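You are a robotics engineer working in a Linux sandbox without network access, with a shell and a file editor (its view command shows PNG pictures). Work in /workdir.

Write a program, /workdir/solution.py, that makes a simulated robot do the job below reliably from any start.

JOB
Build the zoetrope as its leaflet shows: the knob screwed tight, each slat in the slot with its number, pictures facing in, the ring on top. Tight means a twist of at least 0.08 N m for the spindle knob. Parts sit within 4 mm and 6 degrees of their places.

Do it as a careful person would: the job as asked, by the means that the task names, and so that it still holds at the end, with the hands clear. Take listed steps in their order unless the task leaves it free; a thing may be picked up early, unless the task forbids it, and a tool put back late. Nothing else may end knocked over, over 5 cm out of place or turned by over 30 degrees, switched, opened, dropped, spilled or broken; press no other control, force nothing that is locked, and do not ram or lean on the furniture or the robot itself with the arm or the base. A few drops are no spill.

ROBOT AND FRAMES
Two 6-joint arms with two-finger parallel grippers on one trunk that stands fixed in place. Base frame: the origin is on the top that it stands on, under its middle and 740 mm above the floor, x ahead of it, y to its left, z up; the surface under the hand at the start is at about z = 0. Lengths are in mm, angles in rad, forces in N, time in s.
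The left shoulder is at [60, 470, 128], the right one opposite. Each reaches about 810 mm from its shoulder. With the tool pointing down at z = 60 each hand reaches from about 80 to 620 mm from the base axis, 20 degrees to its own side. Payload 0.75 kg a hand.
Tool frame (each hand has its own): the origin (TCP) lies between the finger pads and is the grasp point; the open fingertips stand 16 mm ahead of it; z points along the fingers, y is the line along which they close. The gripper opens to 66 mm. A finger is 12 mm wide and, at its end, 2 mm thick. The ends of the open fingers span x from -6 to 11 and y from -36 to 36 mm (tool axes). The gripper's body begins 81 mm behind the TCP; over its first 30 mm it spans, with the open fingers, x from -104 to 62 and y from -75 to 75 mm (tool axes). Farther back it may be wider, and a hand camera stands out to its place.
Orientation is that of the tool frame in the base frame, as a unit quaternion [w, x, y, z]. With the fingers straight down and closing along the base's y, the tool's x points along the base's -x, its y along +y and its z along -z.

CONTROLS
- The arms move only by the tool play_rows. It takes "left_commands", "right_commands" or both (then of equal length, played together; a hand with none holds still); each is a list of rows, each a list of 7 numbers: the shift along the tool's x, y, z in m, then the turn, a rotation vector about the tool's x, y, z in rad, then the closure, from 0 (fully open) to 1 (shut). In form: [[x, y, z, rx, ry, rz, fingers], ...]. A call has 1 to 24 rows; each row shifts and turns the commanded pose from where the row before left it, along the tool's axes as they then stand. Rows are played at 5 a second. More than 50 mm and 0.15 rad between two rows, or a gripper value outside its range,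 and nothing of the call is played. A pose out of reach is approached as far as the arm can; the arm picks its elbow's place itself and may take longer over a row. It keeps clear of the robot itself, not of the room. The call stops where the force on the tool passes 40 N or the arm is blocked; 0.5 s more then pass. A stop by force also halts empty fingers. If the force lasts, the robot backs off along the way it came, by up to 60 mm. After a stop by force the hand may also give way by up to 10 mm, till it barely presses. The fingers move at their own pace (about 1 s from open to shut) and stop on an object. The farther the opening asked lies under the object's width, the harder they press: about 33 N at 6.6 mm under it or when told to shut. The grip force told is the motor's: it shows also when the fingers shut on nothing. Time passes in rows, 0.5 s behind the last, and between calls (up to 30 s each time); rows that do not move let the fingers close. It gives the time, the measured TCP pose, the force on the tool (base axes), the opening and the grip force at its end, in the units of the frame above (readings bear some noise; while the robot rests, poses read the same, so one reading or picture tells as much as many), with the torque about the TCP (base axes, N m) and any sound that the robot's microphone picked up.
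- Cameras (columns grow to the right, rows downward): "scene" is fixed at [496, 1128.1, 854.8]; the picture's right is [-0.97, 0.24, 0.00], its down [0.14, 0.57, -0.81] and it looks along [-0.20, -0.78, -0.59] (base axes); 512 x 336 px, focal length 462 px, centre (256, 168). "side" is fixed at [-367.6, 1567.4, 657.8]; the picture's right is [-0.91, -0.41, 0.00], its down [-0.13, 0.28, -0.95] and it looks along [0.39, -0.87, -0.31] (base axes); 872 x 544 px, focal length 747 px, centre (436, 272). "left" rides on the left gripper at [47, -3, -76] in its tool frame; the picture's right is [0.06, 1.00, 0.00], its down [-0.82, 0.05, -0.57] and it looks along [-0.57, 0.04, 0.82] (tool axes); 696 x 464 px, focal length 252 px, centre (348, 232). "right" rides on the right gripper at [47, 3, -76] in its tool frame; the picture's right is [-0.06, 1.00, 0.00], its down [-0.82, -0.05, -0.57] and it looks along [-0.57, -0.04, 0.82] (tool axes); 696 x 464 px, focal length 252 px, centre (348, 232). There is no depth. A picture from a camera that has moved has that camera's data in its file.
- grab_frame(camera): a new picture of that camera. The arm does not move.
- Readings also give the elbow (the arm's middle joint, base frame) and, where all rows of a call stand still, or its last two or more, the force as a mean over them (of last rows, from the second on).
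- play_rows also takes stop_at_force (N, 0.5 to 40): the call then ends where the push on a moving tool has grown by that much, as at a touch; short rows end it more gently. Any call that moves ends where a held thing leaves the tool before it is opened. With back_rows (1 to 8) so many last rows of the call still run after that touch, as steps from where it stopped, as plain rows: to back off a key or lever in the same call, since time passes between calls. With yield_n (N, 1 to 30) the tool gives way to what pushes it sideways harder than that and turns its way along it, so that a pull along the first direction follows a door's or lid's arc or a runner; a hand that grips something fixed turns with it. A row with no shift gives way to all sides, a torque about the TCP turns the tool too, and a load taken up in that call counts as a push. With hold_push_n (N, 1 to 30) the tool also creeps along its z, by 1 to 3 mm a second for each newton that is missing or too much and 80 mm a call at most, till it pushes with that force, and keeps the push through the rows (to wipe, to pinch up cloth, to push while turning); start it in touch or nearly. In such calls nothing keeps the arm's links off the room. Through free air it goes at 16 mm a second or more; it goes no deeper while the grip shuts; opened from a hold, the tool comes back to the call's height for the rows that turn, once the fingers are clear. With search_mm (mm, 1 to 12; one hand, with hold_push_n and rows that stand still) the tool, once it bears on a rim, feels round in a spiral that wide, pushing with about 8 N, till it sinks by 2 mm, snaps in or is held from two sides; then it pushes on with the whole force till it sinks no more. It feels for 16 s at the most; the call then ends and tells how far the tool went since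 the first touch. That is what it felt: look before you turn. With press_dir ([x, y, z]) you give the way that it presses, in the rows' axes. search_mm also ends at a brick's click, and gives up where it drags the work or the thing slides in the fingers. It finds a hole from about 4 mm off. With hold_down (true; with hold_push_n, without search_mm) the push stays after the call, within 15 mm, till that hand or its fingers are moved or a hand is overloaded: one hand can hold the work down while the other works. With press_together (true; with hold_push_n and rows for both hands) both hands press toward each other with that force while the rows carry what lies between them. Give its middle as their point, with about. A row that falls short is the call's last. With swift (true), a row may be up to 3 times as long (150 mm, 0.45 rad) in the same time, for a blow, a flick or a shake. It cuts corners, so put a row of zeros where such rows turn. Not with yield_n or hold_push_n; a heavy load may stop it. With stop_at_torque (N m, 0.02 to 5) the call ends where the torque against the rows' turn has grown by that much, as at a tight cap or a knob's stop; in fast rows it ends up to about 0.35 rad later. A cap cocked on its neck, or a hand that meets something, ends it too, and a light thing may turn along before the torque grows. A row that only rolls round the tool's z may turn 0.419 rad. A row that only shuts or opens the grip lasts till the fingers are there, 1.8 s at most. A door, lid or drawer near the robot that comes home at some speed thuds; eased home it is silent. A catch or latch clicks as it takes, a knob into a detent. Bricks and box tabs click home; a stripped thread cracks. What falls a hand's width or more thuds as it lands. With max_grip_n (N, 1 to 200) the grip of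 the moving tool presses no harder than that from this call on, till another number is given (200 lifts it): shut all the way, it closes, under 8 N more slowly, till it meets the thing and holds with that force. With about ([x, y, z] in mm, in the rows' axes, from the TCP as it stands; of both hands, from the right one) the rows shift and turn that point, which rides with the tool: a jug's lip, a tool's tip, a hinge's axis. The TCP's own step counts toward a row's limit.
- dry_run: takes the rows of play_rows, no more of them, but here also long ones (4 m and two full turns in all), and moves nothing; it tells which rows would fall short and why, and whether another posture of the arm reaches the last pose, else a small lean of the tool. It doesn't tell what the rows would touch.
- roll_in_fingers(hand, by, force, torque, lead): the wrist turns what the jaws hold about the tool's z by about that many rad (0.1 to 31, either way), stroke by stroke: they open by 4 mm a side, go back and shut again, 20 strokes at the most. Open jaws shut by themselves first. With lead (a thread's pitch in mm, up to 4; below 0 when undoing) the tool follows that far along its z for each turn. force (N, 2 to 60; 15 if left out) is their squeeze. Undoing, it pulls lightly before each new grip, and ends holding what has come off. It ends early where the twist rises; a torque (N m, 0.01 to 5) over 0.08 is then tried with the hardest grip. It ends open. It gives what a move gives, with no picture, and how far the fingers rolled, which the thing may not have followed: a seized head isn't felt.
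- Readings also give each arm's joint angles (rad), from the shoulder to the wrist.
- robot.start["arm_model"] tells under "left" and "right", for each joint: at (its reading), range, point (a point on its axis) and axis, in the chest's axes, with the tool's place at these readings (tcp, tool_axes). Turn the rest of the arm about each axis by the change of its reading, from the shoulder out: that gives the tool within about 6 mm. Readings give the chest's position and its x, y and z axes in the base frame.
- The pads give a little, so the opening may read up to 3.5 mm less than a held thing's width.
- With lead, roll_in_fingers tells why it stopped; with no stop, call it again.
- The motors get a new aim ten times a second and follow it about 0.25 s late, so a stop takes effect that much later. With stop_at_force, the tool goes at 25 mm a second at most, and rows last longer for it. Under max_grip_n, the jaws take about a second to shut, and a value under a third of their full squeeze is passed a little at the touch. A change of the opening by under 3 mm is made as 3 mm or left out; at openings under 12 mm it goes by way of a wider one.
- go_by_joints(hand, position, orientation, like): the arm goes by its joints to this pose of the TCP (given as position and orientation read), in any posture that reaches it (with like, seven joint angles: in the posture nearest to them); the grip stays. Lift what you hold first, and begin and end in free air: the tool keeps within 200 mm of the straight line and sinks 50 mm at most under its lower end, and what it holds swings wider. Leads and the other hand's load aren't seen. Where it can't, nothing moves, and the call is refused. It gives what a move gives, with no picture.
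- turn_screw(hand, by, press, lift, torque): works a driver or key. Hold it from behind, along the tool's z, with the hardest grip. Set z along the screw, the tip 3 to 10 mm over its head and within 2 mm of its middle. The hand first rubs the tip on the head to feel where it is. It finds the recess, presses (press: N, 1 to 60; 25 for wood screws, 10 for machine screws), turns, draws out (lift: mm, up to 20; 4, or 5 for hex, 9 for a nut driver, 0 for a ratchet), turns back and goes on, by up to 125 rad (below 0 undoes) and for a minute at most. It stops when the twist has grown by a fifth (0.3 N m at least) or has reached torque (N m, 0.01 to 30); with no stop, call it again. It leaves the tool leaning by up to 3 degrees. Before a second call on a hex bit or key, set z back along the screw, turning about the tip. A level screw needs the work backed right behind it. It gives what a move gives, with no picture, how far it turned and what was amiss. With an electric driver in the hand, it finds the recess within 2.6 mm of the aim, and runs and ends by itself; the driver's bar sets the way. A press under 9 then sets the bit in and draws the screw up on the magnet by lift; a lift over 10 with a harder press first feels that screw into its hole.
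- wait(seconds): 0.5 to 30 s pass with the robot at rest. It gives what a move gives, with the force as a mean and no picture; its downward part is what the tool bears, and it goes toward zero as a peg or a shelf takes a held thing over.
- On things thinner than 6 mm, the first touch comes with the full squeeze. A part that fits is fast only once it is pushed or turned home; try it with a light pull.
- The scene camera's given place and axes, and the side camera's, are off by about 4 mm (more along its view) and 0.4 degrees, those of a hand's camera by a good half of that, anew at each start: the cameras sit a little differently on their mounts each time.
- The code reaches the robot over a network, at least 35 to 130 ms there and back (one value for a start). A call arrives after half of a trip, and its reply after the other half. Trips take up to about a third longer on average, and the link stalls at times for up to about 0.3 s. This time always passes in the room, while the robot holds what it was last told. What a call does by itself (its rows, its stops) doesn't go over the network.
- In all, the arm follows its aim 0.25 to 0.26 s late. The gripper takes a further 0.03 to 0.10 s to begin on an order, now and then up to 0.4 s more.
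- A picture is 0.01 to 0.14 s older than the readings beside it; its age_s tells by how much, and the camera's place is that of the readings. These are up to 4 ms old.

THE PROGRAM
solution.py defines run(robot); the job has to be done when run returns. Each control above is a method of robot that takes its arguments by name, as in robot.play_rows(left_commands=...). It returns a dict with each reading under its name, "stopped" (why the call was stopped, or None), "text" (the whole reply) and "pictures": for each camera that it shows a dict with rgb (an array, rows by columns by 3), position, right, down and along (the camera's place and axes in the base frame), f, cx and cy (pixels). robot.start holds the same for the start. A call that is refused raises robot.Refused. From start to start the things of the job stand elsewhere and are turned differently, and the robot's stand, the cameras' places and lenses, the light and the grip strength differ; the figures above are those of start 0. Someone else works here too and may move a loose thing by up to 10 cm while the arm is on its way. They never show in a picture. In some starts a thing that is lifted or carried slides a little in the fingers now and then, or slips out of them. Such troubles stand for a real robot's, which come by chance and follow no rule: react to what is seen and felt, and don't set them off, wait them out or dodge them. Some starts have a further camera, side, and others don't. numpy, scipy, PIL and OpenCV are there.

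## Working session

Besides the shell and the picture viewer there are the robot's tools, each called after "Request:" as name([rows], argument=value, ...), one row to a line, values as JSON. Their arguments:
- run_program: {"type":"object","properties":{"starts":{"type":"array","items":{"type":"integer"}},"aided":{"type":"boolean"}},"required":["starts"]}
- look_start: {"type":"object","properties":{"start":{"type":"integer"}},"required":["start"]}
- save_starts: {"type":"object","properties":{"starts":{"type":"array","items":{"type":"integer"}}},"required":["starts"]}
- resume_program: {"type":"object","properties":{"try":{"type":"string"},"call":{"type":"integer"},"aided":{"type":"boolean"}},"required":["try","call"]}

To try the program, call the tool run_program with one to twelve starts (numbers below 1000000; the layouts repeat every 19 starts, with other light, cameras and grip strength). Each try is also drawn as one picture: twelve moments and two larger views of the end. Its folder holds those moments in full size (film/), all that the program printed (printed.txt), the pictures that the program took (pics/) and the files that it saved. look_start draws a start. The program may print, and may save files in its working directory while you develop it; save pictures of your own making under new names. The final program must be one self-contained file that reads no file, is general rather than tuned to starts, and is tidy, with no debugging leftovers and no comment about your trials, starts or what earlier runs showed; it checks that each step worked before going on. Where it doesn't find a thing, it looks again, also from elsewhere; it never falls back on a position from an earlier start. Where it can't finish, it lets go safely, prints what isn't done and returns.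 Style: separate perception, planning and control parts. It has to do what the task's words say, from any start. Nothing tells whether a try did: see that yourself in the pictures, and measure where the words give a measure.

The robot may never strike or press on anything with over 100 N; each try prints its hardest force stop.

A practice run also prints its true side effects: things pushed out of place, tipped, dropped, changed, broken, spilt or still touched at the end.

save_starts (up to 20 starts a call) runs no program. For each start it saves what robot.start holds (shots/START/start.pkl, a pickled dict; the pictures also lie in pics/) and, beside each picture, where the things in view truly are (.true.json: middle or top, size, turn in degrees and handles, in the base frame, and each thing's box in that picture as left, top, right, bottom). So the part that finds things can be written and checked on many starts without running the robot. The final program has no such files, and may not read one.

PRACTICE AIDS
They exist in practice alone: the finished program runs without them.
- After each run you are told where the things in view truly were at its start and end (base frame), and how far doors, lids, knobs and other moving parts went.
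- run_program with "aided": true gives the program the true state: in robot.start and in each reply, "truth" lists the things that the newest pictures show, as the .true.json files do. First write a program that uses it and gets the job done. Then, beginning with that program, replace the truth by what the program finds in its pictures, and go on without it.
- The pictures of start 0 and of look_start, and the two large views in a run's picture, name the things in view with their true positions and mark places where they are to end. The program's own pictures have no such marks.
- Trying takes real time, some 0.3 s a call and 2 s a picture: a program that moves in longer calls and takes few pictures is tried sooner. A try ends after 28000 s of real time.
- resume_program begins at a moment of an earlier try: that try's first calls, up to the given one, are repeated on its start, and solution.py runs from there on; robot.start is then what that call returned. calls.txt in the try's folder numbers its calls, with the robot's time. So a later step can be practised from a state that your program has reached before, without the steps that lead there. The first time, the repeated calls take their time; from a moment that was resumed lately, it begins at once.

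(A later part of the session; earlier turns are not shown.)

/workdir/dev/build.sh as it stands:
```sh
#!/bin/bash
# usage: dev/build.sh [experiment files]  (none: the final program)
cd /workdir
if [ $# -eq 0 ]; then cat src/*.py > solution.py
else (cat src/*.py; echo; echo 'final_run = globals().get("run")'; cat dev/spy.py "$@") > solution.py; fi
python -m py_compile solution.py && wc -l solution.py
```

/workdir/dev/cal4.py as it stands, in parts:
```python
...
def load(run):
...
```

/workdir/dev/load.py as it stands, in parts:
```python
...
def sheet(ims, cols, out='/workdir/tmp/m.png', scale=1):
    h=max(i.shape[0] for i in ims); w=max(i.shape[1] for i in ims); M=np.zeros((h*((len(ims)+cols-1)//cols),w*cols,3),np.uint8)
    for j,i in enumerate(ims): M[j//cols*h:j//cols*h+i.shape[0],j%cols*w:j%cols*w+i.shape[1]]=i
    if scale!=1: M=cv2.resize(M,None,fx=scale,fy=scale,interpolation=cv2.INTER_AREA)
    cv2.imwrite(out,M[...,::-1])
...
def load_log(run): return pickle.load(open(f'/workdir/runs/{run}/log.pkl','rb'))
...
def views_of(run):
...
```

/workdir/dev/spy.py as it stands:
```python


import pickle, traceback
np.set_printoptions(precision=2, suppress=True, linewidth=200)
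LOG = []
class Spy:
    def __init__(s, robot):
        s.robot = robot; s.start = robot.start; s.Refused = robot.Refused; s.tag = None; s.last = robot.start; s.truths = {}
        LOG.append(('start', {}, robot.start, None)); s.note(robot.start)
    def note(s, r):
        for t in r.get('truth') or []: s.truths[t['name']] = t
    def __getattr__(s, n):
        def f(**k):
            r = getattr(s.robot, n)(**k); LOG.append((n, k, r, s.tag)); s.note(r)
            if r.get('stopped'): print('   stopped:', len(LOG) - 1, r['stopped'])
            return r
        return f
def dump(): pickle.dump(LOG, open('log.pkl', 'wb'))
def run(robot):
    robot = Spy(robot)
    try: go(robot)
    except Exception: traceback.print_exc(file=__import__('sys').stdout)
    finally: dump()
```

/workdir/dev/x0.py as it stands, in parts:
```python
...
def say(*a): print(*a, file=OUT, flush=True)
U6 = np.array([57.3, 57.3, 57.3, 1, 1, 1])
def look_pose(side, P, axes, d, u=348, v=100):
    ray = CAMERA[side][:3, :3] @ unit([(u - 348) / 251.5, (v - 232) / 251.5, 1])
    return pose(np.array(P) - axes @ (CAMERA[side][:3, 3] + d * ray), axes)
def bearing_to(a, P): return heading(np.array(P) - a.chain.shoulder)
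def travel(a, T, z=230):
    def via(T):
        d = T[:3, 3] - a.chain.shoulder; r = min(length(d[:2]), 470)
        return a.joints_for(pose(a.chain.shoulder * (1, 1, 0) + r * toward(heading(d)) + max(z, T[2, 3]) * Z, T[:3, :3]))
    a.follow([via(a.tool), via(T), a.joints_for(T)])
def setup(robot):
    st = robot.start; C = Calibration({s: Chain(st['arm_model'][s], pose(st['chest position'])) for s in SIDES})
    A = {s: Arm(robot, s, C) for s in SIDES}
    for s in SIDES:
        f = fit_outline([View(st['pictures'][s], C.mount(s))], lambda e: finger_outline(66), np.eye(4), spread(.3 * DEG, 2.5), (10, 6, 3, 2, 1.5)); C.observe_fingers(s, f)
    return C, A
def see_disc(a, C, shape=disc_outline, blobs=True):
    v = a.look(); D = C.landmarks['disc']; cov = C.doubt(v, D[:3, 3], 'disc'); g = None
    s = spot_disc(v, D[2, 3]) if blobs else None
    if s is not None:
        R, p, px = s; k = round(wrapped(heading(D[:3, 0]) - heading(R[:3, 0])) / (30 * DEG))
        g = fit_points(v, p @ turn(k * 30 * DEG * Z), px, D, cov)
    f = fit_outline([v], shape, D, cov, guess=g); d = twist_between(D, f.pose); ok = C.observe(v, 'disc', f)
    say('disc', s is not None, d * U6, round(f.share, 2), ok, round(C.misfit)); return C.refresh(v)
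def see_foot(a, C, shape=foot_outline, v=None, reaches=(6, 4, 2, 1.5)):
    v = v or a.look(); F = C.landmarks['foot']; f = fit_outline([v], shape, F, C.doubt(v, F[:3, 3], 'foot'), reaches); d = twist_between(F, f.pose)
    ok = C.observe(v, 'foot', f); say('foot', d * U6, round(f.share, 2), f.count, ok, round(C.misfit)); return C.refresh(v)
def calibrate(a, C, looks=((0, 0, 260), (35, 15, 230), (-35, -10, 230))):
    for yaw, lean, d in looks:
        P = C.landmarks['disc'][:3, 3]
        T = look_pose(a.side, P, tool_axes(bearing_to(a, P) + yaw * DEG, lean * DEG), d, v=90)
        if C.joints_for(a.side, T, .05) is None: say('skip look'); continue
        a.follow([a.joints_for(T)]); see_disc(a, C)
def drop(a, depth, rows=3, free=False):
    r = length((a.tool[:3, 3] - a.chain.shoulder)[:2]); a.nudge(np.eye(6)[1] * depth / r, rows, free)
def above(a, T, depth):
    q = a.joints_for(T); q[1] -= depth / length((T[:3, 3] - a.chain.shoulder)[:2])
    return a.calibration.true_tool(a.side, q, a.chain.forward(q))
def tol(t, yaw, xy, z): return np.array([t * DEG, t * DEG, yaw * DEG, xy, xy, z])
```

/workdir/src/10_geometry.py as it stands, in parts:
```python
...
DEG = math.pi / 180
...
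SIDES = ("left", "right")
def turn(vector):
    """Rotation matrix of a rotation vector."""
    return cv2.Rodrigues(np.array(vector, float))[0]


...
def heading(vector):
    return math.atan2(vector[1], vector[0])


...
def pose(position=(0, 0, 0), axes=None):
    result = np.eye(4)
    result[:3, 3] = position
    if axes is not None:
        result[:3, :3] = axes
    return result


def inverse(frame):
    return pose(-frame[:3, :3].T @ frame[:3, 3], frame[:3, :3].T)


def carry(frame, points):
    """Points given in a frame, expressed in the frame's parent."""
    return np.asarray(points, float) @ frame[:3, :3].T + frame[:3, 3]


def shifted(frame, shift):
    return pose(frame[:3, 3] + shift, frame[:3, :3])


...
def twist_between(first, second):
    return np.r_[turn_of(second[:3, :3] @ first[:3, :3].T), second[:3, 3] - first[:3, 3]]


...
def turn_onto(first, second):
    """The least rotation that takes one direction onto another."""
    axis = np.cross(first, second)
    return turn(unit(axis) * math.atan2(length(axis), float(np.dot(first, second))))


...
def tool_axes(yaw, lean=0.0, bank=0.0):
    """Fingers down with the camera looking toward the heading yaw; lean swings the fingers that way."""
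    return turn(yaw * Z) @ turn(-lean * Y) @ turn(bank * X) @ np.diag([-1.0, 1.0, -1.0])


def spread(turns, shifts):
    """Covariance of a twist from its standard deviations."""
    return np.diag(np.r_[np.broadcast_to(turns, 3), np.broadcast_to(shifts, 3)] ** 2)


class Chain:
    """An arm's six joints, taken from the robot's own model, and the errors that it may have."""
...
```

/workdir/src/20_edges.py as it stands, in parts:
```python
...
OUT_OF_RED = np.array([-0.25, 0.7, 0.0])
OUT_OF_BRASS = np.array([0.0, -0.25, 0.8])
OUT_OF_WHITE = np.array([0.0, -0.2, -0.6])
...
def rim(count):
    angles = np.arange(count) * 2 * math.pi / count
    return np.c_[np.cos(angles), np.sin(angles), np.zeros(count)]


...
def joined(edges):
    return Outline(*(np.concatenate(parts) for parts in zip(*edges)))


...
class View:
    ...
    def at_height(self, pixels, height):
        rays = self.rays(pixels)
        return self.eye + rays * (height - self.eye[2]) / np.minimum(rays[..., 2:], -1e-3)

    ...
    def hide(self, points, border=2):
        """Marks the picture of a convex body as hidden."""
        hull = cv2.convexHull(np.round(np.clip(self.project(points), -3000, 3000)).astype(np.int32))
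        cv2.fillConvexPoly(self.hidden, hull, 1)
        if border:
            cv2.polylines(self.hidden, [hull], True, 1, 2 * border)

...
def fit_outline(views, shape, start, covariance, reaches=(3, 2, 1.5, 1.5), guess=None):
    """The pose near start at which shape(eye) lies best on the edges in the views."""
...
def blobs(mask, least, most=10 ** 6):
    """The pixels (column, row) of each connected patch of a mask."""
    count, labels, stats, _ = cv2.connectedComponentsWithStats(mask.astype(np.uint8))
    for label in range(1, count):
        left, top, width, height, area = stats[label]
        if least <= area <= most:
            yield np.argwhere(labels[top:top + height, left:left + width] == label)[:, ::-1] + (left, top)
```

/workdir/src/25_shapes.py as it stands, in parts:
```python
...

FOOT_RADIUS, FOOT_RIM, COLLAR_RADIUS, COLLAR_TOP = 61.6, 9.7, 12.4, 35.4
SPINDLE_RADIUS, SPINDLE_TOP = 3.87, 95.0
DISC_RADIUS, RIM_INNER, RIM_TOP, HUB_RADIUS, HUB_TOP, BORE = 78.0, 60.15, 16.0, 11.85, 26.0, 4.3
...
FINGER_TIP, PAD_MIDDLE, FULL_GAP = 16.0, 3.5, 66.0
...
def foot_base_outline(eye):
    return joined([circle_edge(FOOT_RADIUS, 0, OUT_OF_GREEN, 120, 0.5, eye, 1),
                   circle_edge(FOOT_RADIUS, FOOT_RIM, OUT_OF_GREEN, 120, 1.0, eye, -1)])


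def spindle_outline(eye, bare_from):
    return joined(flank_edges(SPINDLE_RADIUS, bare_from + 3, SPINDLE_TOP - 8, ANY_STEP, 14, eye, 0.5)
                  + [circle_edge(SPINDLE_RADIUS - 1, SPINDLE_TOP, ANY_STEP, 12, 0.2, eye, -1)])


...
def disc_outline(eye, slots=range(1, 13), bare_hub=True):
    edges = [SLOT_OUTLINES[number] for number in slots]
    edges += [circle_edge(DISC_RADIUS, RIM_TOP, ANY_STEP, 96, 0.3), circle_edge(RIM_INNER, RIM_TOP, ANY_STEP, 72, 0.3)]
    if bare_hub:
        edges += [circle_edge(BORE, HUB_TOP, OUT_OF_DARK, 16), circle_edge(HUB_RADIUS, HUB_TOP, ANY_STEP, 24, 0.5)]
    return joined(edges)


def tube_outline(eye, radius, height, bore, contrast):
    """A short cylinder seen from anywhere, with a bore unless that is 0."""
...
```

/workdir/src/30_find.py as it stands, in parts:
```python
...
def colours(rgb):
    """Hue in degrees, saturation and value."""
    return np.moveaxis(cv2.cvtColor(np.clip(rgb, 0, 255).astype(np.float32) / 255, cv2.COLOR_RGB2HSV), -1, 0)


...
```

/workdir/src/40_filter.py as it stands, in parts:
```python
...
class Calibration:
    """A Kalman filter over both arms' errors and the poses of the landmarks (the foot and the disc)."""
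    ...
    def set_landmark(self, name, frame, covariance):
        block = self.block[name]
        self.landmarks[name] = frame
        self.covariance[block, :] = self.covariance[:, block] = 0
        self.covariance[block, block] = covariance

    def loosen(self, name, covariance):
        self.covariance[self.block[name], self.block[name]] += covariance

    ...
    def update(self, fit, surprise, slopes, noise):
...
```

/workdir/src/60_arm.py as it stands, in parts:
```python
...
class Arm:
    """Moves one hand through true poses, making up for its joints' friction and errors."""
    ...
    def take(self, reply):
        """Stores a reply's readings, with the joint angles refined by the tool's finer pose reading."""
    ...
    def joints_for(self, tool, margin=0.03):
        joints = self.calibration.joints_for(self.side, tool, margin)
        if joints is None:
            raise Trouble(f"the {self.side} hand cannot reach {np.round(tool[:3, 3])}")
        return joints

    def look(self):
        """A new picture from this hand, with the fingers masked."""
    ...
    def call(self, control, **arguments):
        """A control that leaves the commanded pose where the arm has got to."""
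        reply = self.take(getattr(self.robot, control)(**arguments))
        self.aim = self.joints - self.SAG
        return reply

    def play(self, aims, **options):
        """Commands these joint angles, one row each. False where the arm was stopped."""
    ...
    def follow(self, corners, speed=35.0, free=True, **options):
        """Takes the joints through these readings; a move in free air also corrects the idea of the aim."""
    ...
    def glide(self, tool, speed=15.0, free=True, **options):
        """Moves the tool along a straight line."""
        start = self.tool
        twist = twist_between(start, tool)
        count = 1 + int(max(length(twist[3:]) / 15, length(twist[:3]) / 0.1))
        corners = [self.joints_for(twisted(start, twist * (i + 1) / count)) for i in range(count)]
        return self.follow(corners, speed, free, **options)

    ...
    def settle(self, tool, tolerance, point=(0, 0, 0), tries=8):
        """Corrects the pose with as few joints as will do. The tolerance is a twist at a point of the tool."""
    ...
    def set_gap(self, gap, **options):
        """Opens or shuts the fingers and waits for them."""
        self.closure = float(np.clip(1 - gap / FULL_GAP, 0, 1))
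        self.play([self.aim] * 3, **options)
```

```bash
cd /workdir; cat $(ls -d runs/* | tail -1)/out.txt
```

```text
disc True [ 1.26 -2.33 -2.83 10.48  3.65 -1.7 ] 1.0 True 4
disc True [-0.08 -0.   -0.1  -0.2  -1.    0.53] 1.0 True 1
disc True [-0.11 -0.01 -0.05  0.28 -0.41  0.46] 1.0 True 1
foot [-0.09  0.09  0.26  1.68 -0.6  -0.11] 0.89 138 True 2
foot [-0.04  0.05 -0.21 -2.26 -0.37  0.3 ] 0.91 152 True 11
brass bearing [ 0.11 -0.1   0.   -0.15  0.64 -0.38] 0.7692307692307693 60
settle True
at grasp [ 0.54 -0.62 -0.69  4.64  0.66  9.95]
gap 28.1 0.0
lifted 22.9 [ 0.3  0.6 -5.9]
in hand [-0.09 -0.23 -0.   -1.27  0.13 -0.16] 0.6666666666666666 46
   H [11.13 -0.81 27.95] [-0.01  0.   -1.  ]
foot [ 0.04 -0.11 -0.04  0.99  0.44 -0.16] 0.98 106 True 8
settle False [  1.08  -0.12 100.82]
in hand [-0.16 -0.5   0.    0.08 -0.02  0.04] 0.5882352941176471 40
   H [11.07 -0.75 27.91] [-0. -0. -1.]
foot [ 0.08 -0.03 -0.08 -0.02  0.59 -0.19] 0.99 95 True 4
settle True [  0.19  -0.09 100.42]
dropped [-0.63  0.38 92.05] [-2.6  3.9  1.7] stops so far: 1, the hardest at 40 N
search t: 50.0
left_position: [341.9, -8.0, 57.1]
left_orientation: [0.023, 0.512, 0.858, 0.008]
left_contact_force: [3.2, -5.1, 0.1]
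left_mean force: [0.17, -0.75, 4.96]
left_moment: [0.13, 0.14, 0.0]
left_finger_gap: 0.0
left_finger_force: 25.5
left_joint angles: [1.051, 0.771, 0.0, 0.949, -0.037, 1.388, -0.021]
left_elbow: [185.0, 251.0, 302.0]
right_position: [327.1, -332.9, 261.8]
right_orientation: [0.002, -0.196, 0.981, 0.005]
right_contact_force: [-0.2, 0.0, 0.3]
right_mean force: [-0.18, -0.07, 0.0]
right_moment: [0.0, -0.03, 0.01]
right_finger_gap: 66.0
right_finger_force: 0.0
right_joint angles: [0.468, -0.197, 0.0, 1.676, 0.009, 1.656, 0.075]
right_elbow: [60.0, -469.9, 433.9]
left joints allow a turn about the tool's z of: [2.967, -2.967]
the left tool went since the first touch: [0.5, -4.1, -3.6]
chest position: [0.0, 0.1, 127.9]
chest axes: [[1.0, 0.0, 0.0], [0.0, 1.0, 0.0], [0.0, 0.0, 1.0]]
stops so far: 1, the hardest at 40 N
stopped in row 3 (left hand): the held thing left the tool; the commanded pose is now the measured one
searched [ 1.76 -5.38 30.32]
down [ 0.26 -2.25 30.23] [  8.7 -17.    0.9] ['stops so far: 1, the hardest at 40 N']
[('zoetrope foot', [330.0, 19.0, 47.0], -98.0, 0), ('brass bearing', [330.0, 19.0, 42.0], -143.0, 0), ('slotted disc', [265.0, 234.0, 22.0], -171.0, 0), ('white spacer', [191.0, 411.0, 6.0], 121.0, 0)]
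slotted disc [-0.01 -0.02  0.06  0.59 -0.56  0.17] 0.9928825622775801 279
settle True
at grasp [ 0.61  0.38 -0.38  0.15 -0.68 -0.55]
gap 22.6 33.0
lifted 21.6 [ 0.8 -1.  -7.7]
in hand [-0.67 -0.66  0.58  0.32 -0.65  0.32] 0.6395939086294417 126
   H [ 2.88 -0.28 30.35] [ 0.03  0.   -1.  ]
settle True [  0.07  -0.37 100.97]
in hand [ 0.03 -0.01  0.02 -0.03  0.01 -0.01] 0.6428571428571429 126
   H [ 2.91 -0.31 30.36] [ 0.03  0.   -1.  ]
settle True [  0.04  -0.36 100.96]
dropped [ 0.18 -0.74 95.04] [-7.  12.8  4.1] stops so far: 1, the hardest at 40 N
search t: 80.1
left_position: [337.1, 3.5, 116.0]
left_orientation: [0.001, 0.507, 0.861, 0.032]
left_contact_force: [-2.6, 3.9, -2.2]
left_mean force: [1.07, -1.55, 9.02]
left_moment: [0.01, 0.09, 0.02]
left_finger_gap: 21.6
left_finger_force: 32.6
left_joint angles: [1.056, 0.754, 0.0, 0.784, -0.056, 1.635, -0.01]
left_elbow: [182.9, 252.9, 306.2]
right_position: [327.0, -333.0, 261.7]
right_orientation: [0.003, -0.195, 0.981, 0.005]
right_contact_force: [0.1, 0.0, 0.2]
right_mean force: [-0.03, -0.08, 0.05]
right_moment: [0.03, -0.02, 0.01]
right_finger_gap: 66.0
right_finger_force: 0.0
right_joint angles: [0.468, -0.197, 0.0, 1.676, 0.009, 1.656, 0.075]
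right_elbow: [60.0, -469.9, 433.9]
left joints allow a turn about the tool's z of: [2.967, -2.967]
the left tool went since the first touch: [-0.1, 1.8, -7.6]
chest position: [0.0, 0.1, 127.9]
chest axes: [[1.0, 0.0, 0.0], [0.0, 1.0, 0.0], [0.0, 0.0, 1.0]]
stops so far: 1, the hardest at 40 N
stopped in row 3 (left hand): it sank and bears again, or is held from two sides; the commanded pose is now the measured one
searched [ 0.57  1.16 87.18]
down [ 4.8  -6.4  69.26] [ 5.  -7.8 23.3] ['stops so far: 1, the hardest at 40 N']
[('zoetrope foot', [330.0, 18.0, 47.0], -98.0, 0), ('brass bearing', [330.0, 19.0, 42.0], -143.0, 0), ('slotted disc', [337.0, 6.0, 95.0], -158.0, 68), ('white spacer', [191.0, 411.0, 6.0], 121.0, 0)]
white spacer [-0.03 -0.07  0.   -0.88  0.29 -0.29] 0.9875 79
settle True
at grasp [-0.1   0.3  -0.2   0.44 -1.1   1.84]
gap 17.4 33.3
lifted 17.4 [ 0.2 -0.8 -5.9]
in hand [-0.   -0.19 -0.   -0.78 -0.51  0.25] 0.85 51
   H [ 4.34 -0.29 19.  ] [ 0.01 -0.   -1.  ]
settle False [ -0.55  -1.05 101.79]
in hand [-0.06  0.24 -0.    1.06 -0.04  0.37] 0.15789473684210525 9
   H [ 3.76  0.6  18.62] [ 0.01  0.   -1.  ]
settle True [ 0.1  -0.11 99.78]
dropped [ 0.61 -0.5  95.  ] [-3.8  5.5  5.6] stops so far: 1, the hardest at 40 N
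search t: 124.8
left_position: [338.3, 0.8, 105.2]
left_orientation: [0.018, 0.514, 0.858, 0.015]
left_contact_force: [1.0, -1.5, 1.2]
left_mean force: [0.39, -0.21, 9.31]
left_moment: [-0.01, 0.06, -0.03]
left_finger_gap: 16.4
left_finger_force: 32.8
left_joint angles: [1.051, 0.719, 0.0, 0.885, -0.044, 1.522, -0.026]
left_elbow: [180.0, 259.8, 314.9]
right_position: [327.0, -333.0, 261.7]
right_orientation: [0.003, -0.196, 0.981, 0.005]
right_contact_force: [-0.1, 0.5, 0.8]
right_mean force: [-0.06, 0.0, -0.05]
right_moment: [-0.01, -0.01, 0.0]
right_finger_gap: 66.0
right_finger_force: 0.1
right_joint angles: [0.468, -0.197, 0.0, 1.676, 0.009, 1.656, 0.075]
right_elbow: [60.0, -469.9, 433.9]
left joints allow a turn about the tool's z of: [2.967, -2.967]
the left tool went since the first touch: [1.6, -0.9, -7.1]
chest position: [0.0, 0.1, 127.9]
chest axes: [[1.0, 0.0, 0.0], [0.0, 1.0, 0.0], [0.0, 0.0, 1.0]]
stops so far: 1, the hardest at 40 N
stopped in row 3 (left hand): it sank and bears again, or is held from two sides; the commanded pose is now the measured one
searched [ 2.56 -1.73 87.93]
down [ 3.2  -2.68 82.5 ] [-1.1  4.6 13.5] ['stops so far: 1, the hardest at 40 N']
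[('zoetrope foot', [330.0, 19.0, 47.0], -98.0, 0), ('brass bearing', [329.0, 19.0, 42.0], -143.0, 0), ('slotted disc', [380.0, -42.0, 46.0], -166.0, 26), ('white spacer', [335.0, 11.0, 90.0], 59.0, 82)]
disc False [ 0.64  0.5  -0.44  0.76 -0.37 -2.05] 0.11 True 1
disc True [-0.08 -0.01 -0.08  0.23  0.13  0.05] 0.11 True 0
disc False [ 0.01 -0.11  0.03  0.19 -0.17 -0.46] 0.11 True 1
```

```bash
cd /workdir; python - <<'E'
exec(open('/workdir/dev/load.py').read())
st,C,V=views_of('007_start17')
print([v.call for v in V])
sheet([v.rgb[:300,148:548].astype(np.uint8) for v in V[5:25]],4,scale=.9)
L=load_log('007_start17')
for i in range(15,27):
    n,k,r,t=L[i]; print(i,n,len(k.get('left_commands',[])),r.get('left_position'),r.get('left_finger_gap'),r.get('left_contact_force'))
E
```

```text
[3, 5, 7, 9, 11, 15, 20, 22, 25, 34, 37, 39, 41, 45, 48, 52, 54, 57, 61, 63, 65, 67, 71, 74, 78, 80, 83, 92, 100, 102, 104, 108, 110, 112, 114, 116]
15 grab_frame 0 None None None
16 play_rows 2 [362.9, 518.7, 27.0] 49.9 [1.5, -0.2, 3.6]
17 play_rows 1 [366.3, 519.7, 26.8] 49.9 [-3.7, -1.2, -0.1]
18 play_rows 1 [367.5, 520.8, 26.9] 49.9 [3.9, 0.4, -4.4]
19 play_rows 3 [368.1, 520.5, 25.2] 49.9 [-13.1, 0.0, 26.9]
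20 grab_frame 0 None None None
21 play_rows 3 [369.9, 520.3, 25.7] 28.1 [4.8, 2.8, 5.4]
22 grab_frame 0 None None None
23 play_rows 3 [369.1, 518.2, 63.3] 22.9 [0.3, 0.6, -5.9]
24 play_rows 22 [336.1, -4.9, 135.8] 22.9 [-8.4, 15.5, -5.1]
25 grab_frame 0 None None None
26 play_rows 1 [344.1, -1.1, 127.4] 22.9 [7.3, -11.8, 2.9]
```

View /workdir/tmp/m.png

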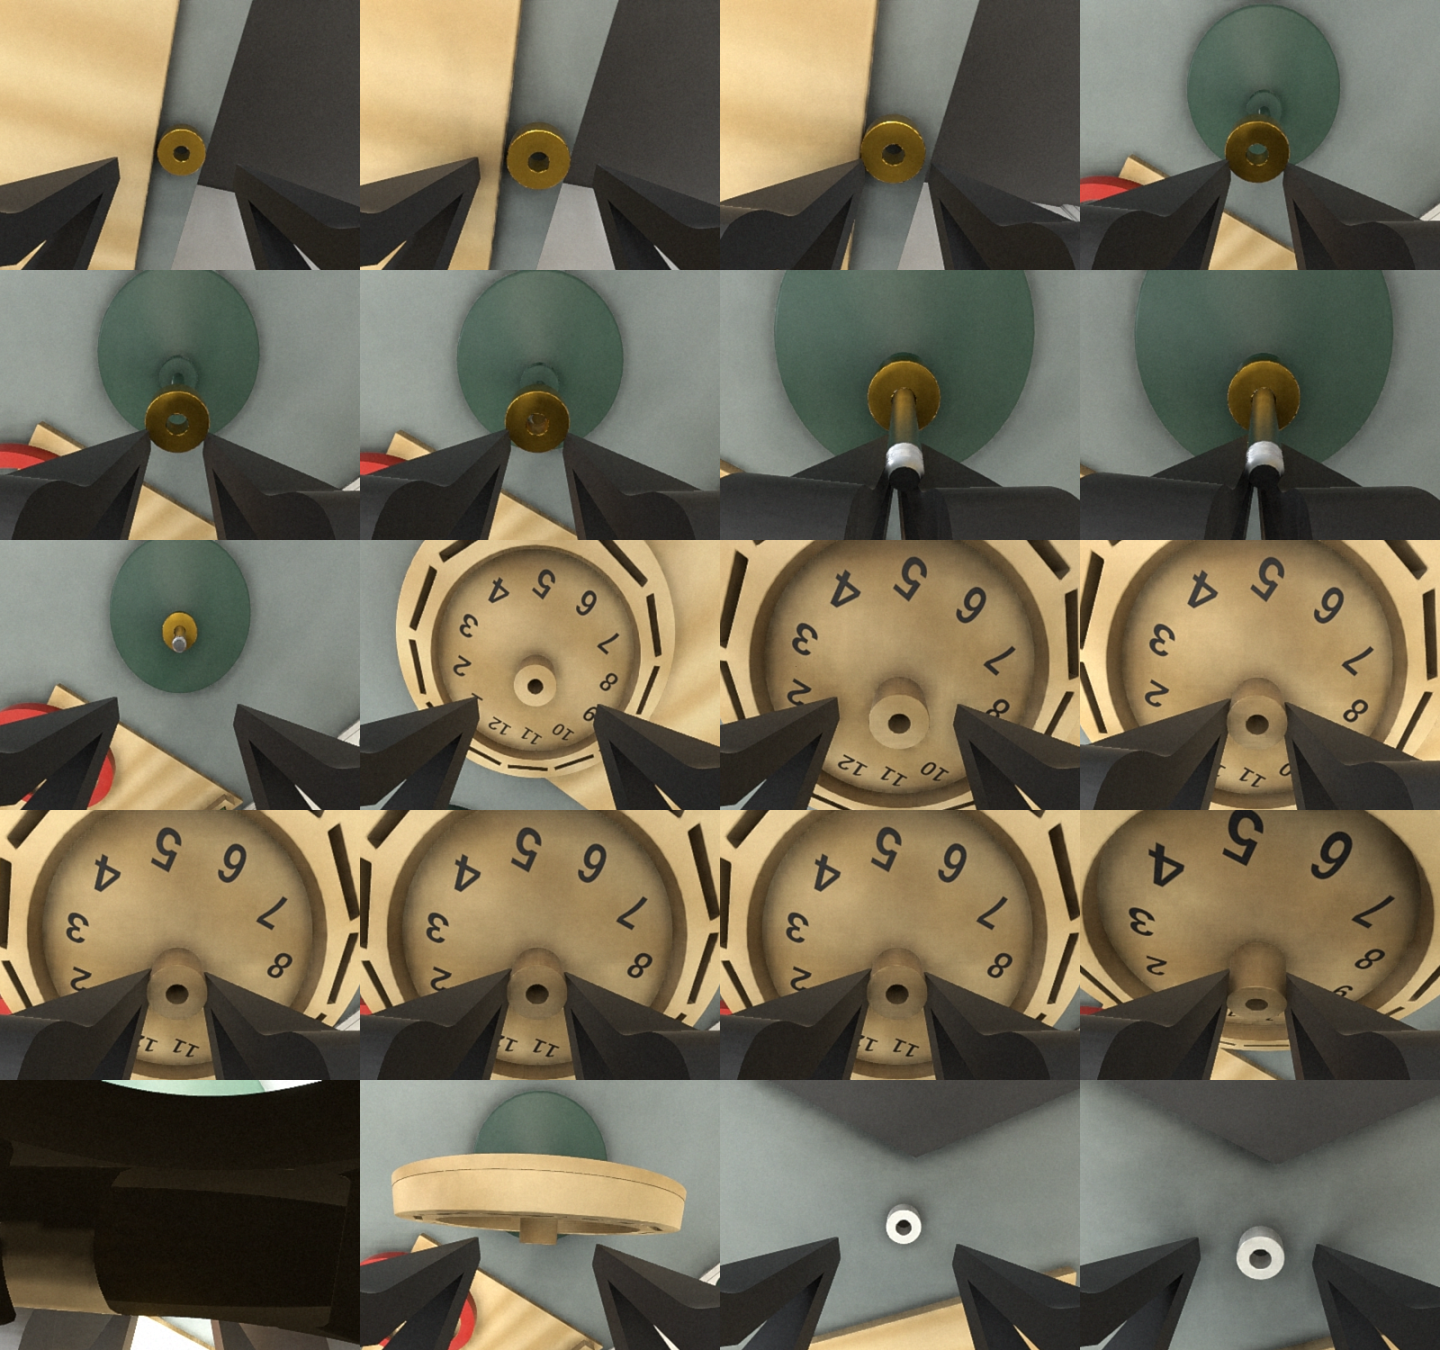

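```bash
cd /workdir; sed -i 's/self.aim = self.joints - self.SAG/self.aim = self.joints.copy()/' src/60_arm.py; sed -i 's/self.play(\[self.aim\] \* 3, \*\*options)/self.play([self.aim] * 2, **options)/' src/60_arm.py
cat >> dev/x0.py <<'E'
def extra(r): return [l for l in r['text'].split('\n') if not l.startswith(('left_', 'right_', 'chest', 't:', 'stops so')) and 'joints allow' not in l]
def state(robot): say([(k.split()[-1], t['centre'], t['yaw'], t['tilt']) for k, t in robot.truths.items() if 'slat' not in k])
def level(H, P, yaw, lean=0):
    Tl = pose((0, 0, 0), tool_axes(yaw, lean)); Tl[:3, :3] = turn_onto((Tl @ H)[:3, 2], Z) @ Tl[:3, :3]
    return shifted(Tl, P - (Tl @ H)[:3, 3])
def pick(a, shape, B, grasp_z, yaw, gap=50, cov=spread(.5 * DEG, (3, 3, 1))):
    def grasp(B): return pose(B[:3, 3] + grasp_z * Z, tool_axes(yaw)) @ pose((-PAD_MIDDLE, 0, 0))
    travel(a, shifted(grasp(B), 45 * Z)); a.set_gap(gap)
    v = a.look(); f = fit_outline([v], shape, B, cov, (12, 8, 5, 3, 2, 1.5)); say('pick', twist_between(B, f.pose) * U6, f.share, f.count); B = f.pose
    G = grasp(B); a.glide(shifted(G, 12 * Z)); a.settle(above(a, G, 12), tol(1.5, 3, .8, 2)); drop(a, 12, free=True); say('at grasp', twist_between(G, a.tool) * U6)
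    a.set_gap(0); say('gap', a.gap, a.reply[a.side + '_finger_force']); return inverse(a.tool) @ B
def in_hand(a, shape, H):
    v = a.look(); f = fit_outline([v], shape, v.tool @ H, spread(1.5 * DEG, 1.5), (8, 5, 3, 2, 1.5)); say('in hand', twist_between(v.tool @ H, f.pose) * U6, round(f.share, 2), f.count)
    return inverse(v.tool) @ f.pose, v
def refind_foot(a, C, top, big=2):
    P = C.landmarks['foot'][:3, 3] + 30 * Z; C.loosen('foot', spread(0, (big, big, 0)))
    travel(a, look_pose(a.side, P, tool_axes(bearing_to(a, P), 10 * DEG), 200, v=110), 160)
    see_foot(a, C, lambda e: joined([foot_base_outline(e), spindle_outline(e, top)]), None, (10, 6, 4, 2, 1.5))
E
cat > dev/e7.py <<'E'
def go(robot):
    C, A = setup(robot); L, R = A['left'], A['right']; T = robot.truths
    R.follow([R.joints_for(pose((330, -330, 260), tool_axes(.4)))])
    t = T['slotted disc']; C.set_landmark('disc', pose((*t['centre'][:2], 9), turn((t['yaw'] + 90) * DEG * Z)), spread((.01 * DEG, .01 * DEG, .5 * DEG), (.4, .4, .2)))
    calibrate(L, C)
    t = T['zoetrope foot']; C.set_landmark('foot', pose((*t['centre'][:2], 0)), spread(.01 * DEG, (1.5, 1.5, .1)))
    refind_foot(L, C, COLLAR_TOP)
    top = COLLAR_TOP
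    for name, rad, h, con in (('brass bearing', 13, 12, OUT_OF_BRASS), ('slotted disc', 0, 26, 0), ('white spacer', 9.5, 12, OUT_OF_WHITE)):
        robot.tag = name; t = T[name]; disc = rad == 0; say('==', name, len(LOG))
        shape = disc_outline if disc else (lambda e: tube_outline(e, rad, h, BORE, con))
        B = C.landmarks['disc'] if disc else pose(np.array(t['centre']) - Z * h / 2)
        H = pick(L, shape, B, 28 if disc else 17.5, bearing_to(L, B[:3, 3])); L.glide(shifted(L.tool, 40 * Z)); say('lifted', L.gap, L.force)
        F = lambda: C.landmarks['foot'][:3, 3]; hd = bearing_to(L, F())
        entry = lambda z: level(H, F() + z * Z, hd)
        travel(L, entry(115), 180)
        for it in range(2):
            H, v = in_hand(L, shape, H)
            v.hide(carry(v.tool @ H, np.r_[rim(24) * (rad or 78), rim(24) * (rad or 78) + (16 if disc else h) * Z]))
            if top < 40: see_foot(L, C, foot_outline, v, (3, 2, 1.5))
            elif not disc: see_disc(L, C, lambda e: disc_outline(e, bare_hub=False), False)
            ok = L.settle(above(L, entry(95), 6), tol(.7, 3, .35, 2), H[:3, 3]); say('settle', ok, (L.tool @ H)[:3, 3] - F())
        drop(L, 16, 5); say('dropped', (L.tool @ H)[:3, 3] - F(), L.force); L.look()
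        if (L.tool @ H)[2, 3] > 91:
            L.play([L.aim] * 3, hold_push_n=5, search_mm=4); say('search', extra(L.reply)); L.aim = L.joints.copy()
            say('searched', (L.tool @ H)[:3, 3] - F()); L.look()
            if (L.tool @ H)[2, 3] > 92: return
        L.glide(entry(top - 4), 6, False); say('down', (L.tool @ H)[:3, 3] - F(), L.force, extra(L.reply)); L.look()
        L.follow([L.joints]); L.set_gap(50); L.glide(entry(135)); L.look(); top += h; state(robot)
        if disc:
            C.set_landmark('disc', pose(F() + (top - 26) * Z, turn(heading((entry(0) @ H)[:3, 0]) * Z)), spread((1 * DEG, 1 * DEG, 3 * DEG), 2)); see_disc(L, C)
            say('disc', C.landmarks['disc'][:3, 3], C.landmarks['disc'][:3, 2], F()); C.set_landmark('foot', pose(C.landmarks['disc'][:3, 3] * (1, 1, 0)), spread(.01 * DEG, (.3, .3, .1)))
        if top < 50:
            robot.tag = 'move foot'; say('== move', len(LOG))
            G = pose(F() + 72 * Z, tool_axes(hd)) @ pose((-PAD_MIDDLE, 0, 0)); L.glide(G); L.settle(G, tol(1, 3, .6, 3)); L.set_gap(0); say(L.gap)
            L.glide(shifted(G, 15 * Z)); L.call('wait', seconds=1); say('weight', L.force, twist_between(shifted(G, 15 * Z), L.tool) * U6); L.look()
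            to = np.array([240, 10, 0]) - F(); L.glide(shifted(G, 15 * Z + to)); L.settle(shifted(G, 6 * Z + to), tol(.7, 3, 2, 2)); drop(L, 8); L.set_gap(40); L.glide(shifted(L.tool, 60 * Z))
            C.set_landmark('foot', pose((240, 10, 0)), spread(.01 * DEG, (3, 3, .1))); refind_foot(L, C, top); see_foot(L, C, lambda e: joined([foot_base_outline(e), spindle_outline(e, top)])); state(robot)
    robot.tag = 'end'; say('== end', len(LOG))
    travel(L, pose((330, 330, 260), tool_axes(-.4))); L.look()
    calibrate(R, C, ((0, 20, 260), (25, 25, 230), (-25, 15, 230)))
    travel(R, pose((300, -250, 280), tool_axes(.3))); R.look(); state(robot)
E
dev/build.sh dev/x0.py dev/e7.py
```

```text
865 solution.py
```

Request:
run_program(starts=[16], aided=true)

```text
start 16: the program ran to its end; ended at 157 s after 129 calls; force stops 0; side effects: none; picture: runs/008_start16/film.png
truly, at the start (base frame, mm): zoetrope foot middle [324.0, 32.0, 47.0], turned -89.0 degrees; brass bearing middle [222.0, 68.0, 6.0], turned 33.0 degrees; slotted disc middle [237.0, 285.0, 22.0], turned 166.0 degrees; white spacer middle [284.0, 416.0, 15.0], turned -1.0 degrees; picture slat middle [496.0, -243.0, 52.0], turned -91.0 degrees; picture slat middle [487.0, 372.0, 52.0], turned -89.0 degrees; picture slat middle [494.0, -405.0, 52.0], turned -91.0 degrees; picture slat middle [490.0, 210.0, 52.0], turned -89.0 degrees; picture slat middle [485.0, 480.0, 52.0], turned -89.0 degrees; picture slat middle [497.0, -189.0, 52.0], turned -91.0 degrees; picture slat middle [488.0, 318.0, 52.0], turned -89.0 degrees; picture slat middle [495.0, -351.0, 52.0], turned -91.0 degrees; picture slat middle [486.0, 426.0, 52.0], turned -89.0 degrees; picture slat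 middle [498.0, -135.0, 52.0], turned -91.0 degrees; picture slat middle [495.0, -297.0, 52.0], turned -91.0 degrees; picture slat middle [489.0, 264.0, 52.0], turned -89.0 degrees
truly, at the end (base frame, mm): zoetrope foot middle [239.0, 13.0, 47.0], turned -84.0 degrees; brass bearing middle [239.0, 13.0, 42.0], turned 58.0 degrees; slotted disc middle [239.0, 12.0, 61.0], turned 134.0 degrees; white spacer middle [239.0, 13.0, 80.0], turned -49.0 degrees; picture slat middle [496.0, -243.0, 52.0], turned -91.0 degrees; picture slat middle [487.0, 372.0, 52.0], turned -89.0 degrees; picture slat middle [494.0, -405.0, 52.0], turned -91.0 degrees; picture slat middle [490.0, 210.0, 52.0], turned -89.0 degrees; picture slat middle [485.0, 480.0, 52.0], turned -89.0 degrees; picture slat middle [497.0, -189.0, 52.0], turned -91.0 degrees; picture slat middle [488.0, 318.0, 52.0], turned -89.0 degrees; picture slat middle [495.0, -351.0, 52.0], turned -91.0 degrees; picture slat middle [486.0, 426.0, 52.0], turned -89.0 degrees; picture slat middle [498.0, -135.0, 52.0], turned -91.0 degrees; picture slat middle [495.0, -297.0, 52.0], turned -91.0 degrees; picture slat middle [489.0, 264.0, 52.0], turned -89.0 degrees
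```

```bash
cd /workdir; cat $(ls -d runs/* | tail -1)/out.txt
```

```text
disc True [ 1.05 -2.05  1.99  8.59  3.6  -0.99] 0.99 True 4
disc True [-0.22  0.   -0.09 -0.79 -1.67  0.53] 0.97 True 2
disc True [-0.05 -0.18 -0.07  0.55 -0.12  0.36] 0.99 True 1
foot [-0.03  0.12  0.06 -0.36 -0.44 -0.44] 0.95 127 True 1
== brass bearing 10
pick [ 0.08  0.15  0.   -0.16 -1.24 -0.63] 0.8666666666666667 65
at grasp [ 0.12  0.62  0.54  2.01 -0.45  0.21]
gap 24.2 21.1
lifted 23.3 [-0.3  0.  -6.5]
in hand [-0.03  0.3   0.    2.37  0.36 -0.71] 0.19 12
foot [-0.04  0.1  -0.15 -0.66 -0.17 -0.27] 0.94 114 True 2
settle False [-0.56 -0.47 99.8 ]
in hand [-0.13  1.52 -0.01  2.2   1.69 -0.2 ] 0.69 41
foot [ 0.01  0.04 -0.02 -0.27 -0.02 -0.09] 0.96 91 True 1
settle True [  0.05  -0.33 101.6 ]
dropped [-0.16 -0.87 92.07] [-0.8  1.9  1.8]
search ['the left tool went since the first touch: [-0.9, 3.3, 0.1]']
searched [-0.04  1.46 34.97]
down [ 0.23  1.23 34.97] [-8.3 13.4 10.8] []
[('foot', [324.0, 35.0, 47.0], -89.0, 0), ('bearing', [324.0, 35.0, 42.0], 53.0, 0), ('disc', [237.0, 285.0, 22.0], 166.0, 0), ('spacer', [284.0, 416.0, 15.0], -1.0, 0)]
== move 49
7.8
weight [ -5.    8.8 -13.4] [ 1.09  0.48 -0.01 -1.14  3.71 -9.46]
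foot [ 0.02 -0.06 -0.07 -1.08  1.64  0.11] 0.9 114 True 1
foot [ 0.01 -0.02 -0.01  0.07  0.08  0.05] 0.91 115 True 0
[('foot', [239.0, 13.0, 47.0], -84.0, 0), ('bearing', [239.0, 13.0, 42.0], 58.0, 0), ('disc', [237.0, 285.0, 22.0], 166.0, 0), ('spacer', [284.0, 416.0, 15.0], -1.0, 0)]
== slotted disc 64
pick [-0.   -0.1  -0.04 -0.58 -0.06 -0.13] 0.94140625 241
at grasp [ 0.5   0.37 -0.23  0.24 -0.37 -0.06]
gap 23.0 21.3
lifted 22.9 [-0.3 -0.7 -7.5]
in hand [-0.25 -0.18 -0.1  -0.15 -0.53 -0.06] 0.99 176
settle True [  0.01  -0.48 101.17]
in hand [-0.    0.01 -0.04 -0.    0.    0.  ] 1.0 178
settle True [  0.01  -0.48 101.17]
dropped [-0.09 -0.11 88.54] [-2.7  6.7 -0.4]
down [-0.3   0.07 49.16] [-0.1 -0.4  7.7] []
[('foot', [239.0, 13.0, 47.0], -84.0, 0), ('bearing', [239.0, 13.0, 42.0], 58.0, 0), ('disc', [239.0, 13.0, 61.0], 134.0, 0), ('spacer', [284.0, 416.0, 15.0], -1.0, 0)]
disc True [-0.21 -0.13 -9.86  0.18  0.43  1.51] 0.97 True 11
disc [239.14  12.04  48.89] [-0.  0.  1.] [238.96  11.61   0.01]
== white spacer 90
pick [ 0.01  0.05  0.   -0.25  0.56 -0.35] 0.8589743589743589 67
at grasp [ 0.08  0.06 -0.17  0.85 -0.65  0.56]
gap 17.5 21.2
lifted 17.5 [-1.3  0.3 -6.5]
in hand [-0.79 -0.71 -0.02 -0.28 -0.5   0.43] 0.74 43
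disc False [ 0.02  0.04 -0.06 -0.25 -0.12 -0.29] 0.98 True 2
settle False [  0.39   0.3  101.05]
in hand [-0.48 -0.16  0.   -0.06  0.08  0.4 ] 0.69 40
disc False [ 0.02 -0.   -0.01  0.13 -0.12 -0.06] 0.99 True 1
settle True [  0.11  -0.39 101.54]
dropped [-0.42  0.94 84.21] [-4.2 10.6 -1.7]
down [ 0.32  0.27 75.01] [ 1.8 -6.2 13.3] []
[('foot', [239.0, 13.0, 47.0], -84.0, 0), ('bearing', [239.0, 13.0, 42.0], 58.0, 0), ('disc', [239.0, 12.0, 61.0], 134.0, 0), ('spacer', [239.0, 13.0, 80.0], -49.0, 0)]
== end 120
disc True [ 4.54  0.41 -1.3  -9.47 21.93  9.69] 0.95 True 10
disc True [ 0.36 -0.22 -0.09  1.25  0.27  1.18] 0.93 True 5
disc True [ 0.02  0.06 -0.16 -0.19 -0.14  0.7 ] 0.94 True 3
[('foot', [239.0, 13.0, 47.0], -84.0, 0), ('bearing', [239.0, 13.0, 42.0], 58.0, 0), ('disc', [239.0, 12.0, 61.0], 134.0, 0), ('spacer', [239.0, 13.0, 80.0], -49.0, 0)]
```

```bash
cd /workdir; tail -4 runs/008_start16/calls.txt | cut -c1-200; python - <<'E'
exec(open('/workdir/dev/load.py').read())
st,C,V=views_of('008_start16')
print([v.call for v in V])
sheet([V[i].rgb[:300,98:598].astype(np.uint8) for i in (5,7,8,-9,-8,-6,-4,-2,-1)],3,scale=1)
E
```

```text
126 154.7 s play_rows
127 154.8 s grab_frame
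128 157.4 s play_rows
129 157.4 s grab_frame
[3, 5, 7, 9, 12, 21, 30, 40, 42, 44, 48, 54, 62, 63, 66, 73, 80, 82, 84, 88, 89, 92, 99, 100, 109, 110, 113, 115, 119, 121, 123, 125, 127, 129]
```

View /workdir/tmp/m.png

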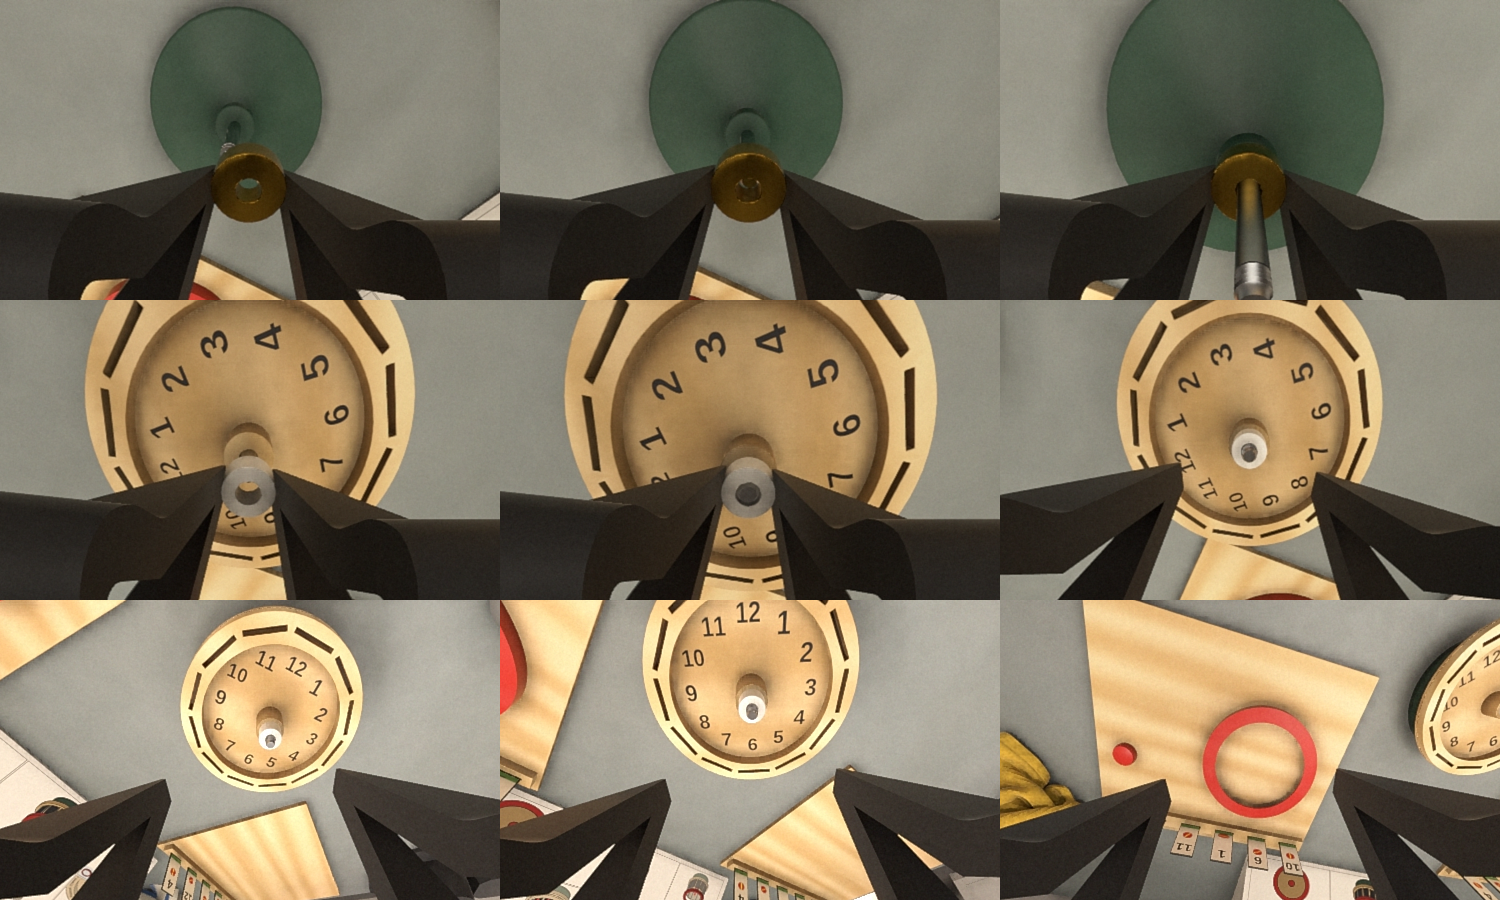

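```bash
cd /workdir; sed -i 's/61.6, 9.7, 12.4, 35.4/61.6, 9.7, 12.4, 36.0/' src/25_shapes.py
cat > dev/spy.py <<'E'


import pickle, traceback
np.set_printoptions(precision=2, suppress=True, linewidth=200)
LOG = []
RESUME = None
class Spy:
    def __init__(s, robot):
        s.robot = robot; s.start = robot.start; s.Refused = robot.Refused; s.tag = None; s.truths = {}; s.slats = []
        LOG.append(('start', {}, robot.start, None)); s.note(robot.start)
    def note(s, r):
        for t in r.get('truth') or []: s.truths[t['name']] = t
        if r.get('truth'): s.seen = r['truth']
    def __getattr__(s, n):
        def f(**k):
            r = getattr(s.robot, n)(**k); LOG.append((n, k, r, s.tag)); s.note(r)
            if r.get('stopped') and 'say' in globals(): say('   stopped:', len(LOG) - 1, r['stopped'][:110])
            return r
        return f
def dump(): pickle.dump(LOG, open('log.pkl', 'wb'))
def keep(name, C, A, **more):
    pickle.dump(dict(C={k: v for k, v in C.__dict__.items() if k != 'chains'}, A={s: {k: v for k, v in a.__dict__.items() if k not in ('robot', 'calibration', 'chain')} for s, a in A.items()}, more=more, start=LOG[0][2]), open(name + '.pkl', 'wb'))
    say('KEPT', name, len(LOG) - 1)
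def restore(robot, path):
    K = pickle.load(open('/workdir/runs/' + path + '.pkl', 'rb')); st = robot.start = K['start']; LOG[0] = ('start', {}, st, None)
    C = Calibration({s: Chain(st['arm_model'][s], pose(st['chest position'])) for s in SIDES}); A = {s: Arm(robot, s, C) for s in SIDES}
    C.__dict__.update(K['C'])
    for s in SIDES: A[s].__dict__.update(K['A'][s])
    return C, A, K['more']
def run(robot):
    robot = Spy(robot)
    try: go(robot)
    except Exception: traceback.print_exc(file=__import__('sys').stdout)
    finally: dump()
E
cat > dev/e8.py <<'E'
class Prefix:
    def __init__(s, robot, run):
        s.robot = robot; s.L = pickle.load(open(f'/workdir/runs/{run}/log.pkl', 'rb')); s.start = s.L[0][2]; s.i = 1; s.Refused = robot.Refused
    def __getattr__(s, n):
        def f(**k):
            if s.i < len(s.L):
                assert s.L[s.i][0] == n, (s.i, n); s.i += 1; return s.L[s.i - 1][2]
            return getattr(s.robot, n)(**k)
        return f
def red_mask(v):
    h, s, val = colours(v.rgb); return ((h < 20) | (h > 345)) & (s > .45) & (val > .15) & (v.hidden == 0)
def go(robot):
    L0 = pickle.load(open('/workdir/runs/008_start16/log.pkl', 'rb')); st = robot.start = L0[0][2]; LOG[0] = ('start', {}, st, None)
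    C, A = setup(robot); L, R = A['left'], A['right']
    for a in A.values(): a.take(L0[128][2]); a.aim = a.joints - a.SAG
    C.set_landmark('disc', pose((239, 12.3, 48), turn((134 + 90) * DEG * Z)), spread((.05 * DEG, .05 * DEG, .5 * DEG), (.3, .3, .2)))
    calibrate(R, C, ((0, 20, 260), (25, 25, 230), (-25, 15, 230)))
    travel(R, pose((300, -250, 280), tool_axes(.3))); v = R.look()
    for px in blobs(red_mask(v), 60):
        p = v.at_height(px, 18); sz = np.sqrt(16 * np.linalg.eigvalsh(np.cov(p[:, :2].T))); say('red', p.mean(0), sz)
        if 22 < sz[0] and sz[1] < 45 and p[:, 0].mean() < 480: K = p.mean(0)
    shape = lambda e: tube_outline(e, 14, 17, 0, OUT_OF_RED)
    H = pick(R, shape, pose(K - 9 * Z), 18, bearing_to(R, K)); R.glide(shifted(R.tool, 40 * Z))
    F = lambda: C.landmarks['disc'][:3, 3] * (1, 1, 0); hd = bearing_to(R, F()); entry = lambda z: level(H, F() + z * Z, hd)
    travel(R, entry(115), 180)
    for it in range(2):
        H, v = in_hand(R, shape, H); v.hide(carry(v.tool @ H, np.r_[rim(24) * 14, rim(24) * 14 + 17 * Z]))
        see_disc(R, C, lambda e: disc_outline(e, bare_hub=False), False)
        say('settle', R.settle(above(R, entry(95), 6), tol(.7, 3, .35, 2), H[:3, 3]), (R.tool @ H)[:3, 3] - F())
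    drop(R, 14, 5); say('dropped', (R.tool @ H)[:3, 3] - F(), R.force); R.look()
    keep('knob', C, A, H=H)
    for i in range(5):
        r = R.call('roll_in_fingers', hand='right', by=12, force=15, torque=0.12, lead=1.25); R.closure = 1 - R.gap / 66
        say('roll', (R.tool @ H)[:3, 3] - F(), R.gap, R.force, r['right_moment'], extra(r)); R.look(); state(robot)
        if 'twist' in r['text'] or 'tight' in r['text']: break
    R.set_gap(50); R.glide(shifted(R.tool, 50 * Z)); R.look(); state(robot); keep('done', C, A)
E
dev/build.sh dev/x0.py dev/e8.py
```

```text
870 solution.py
```

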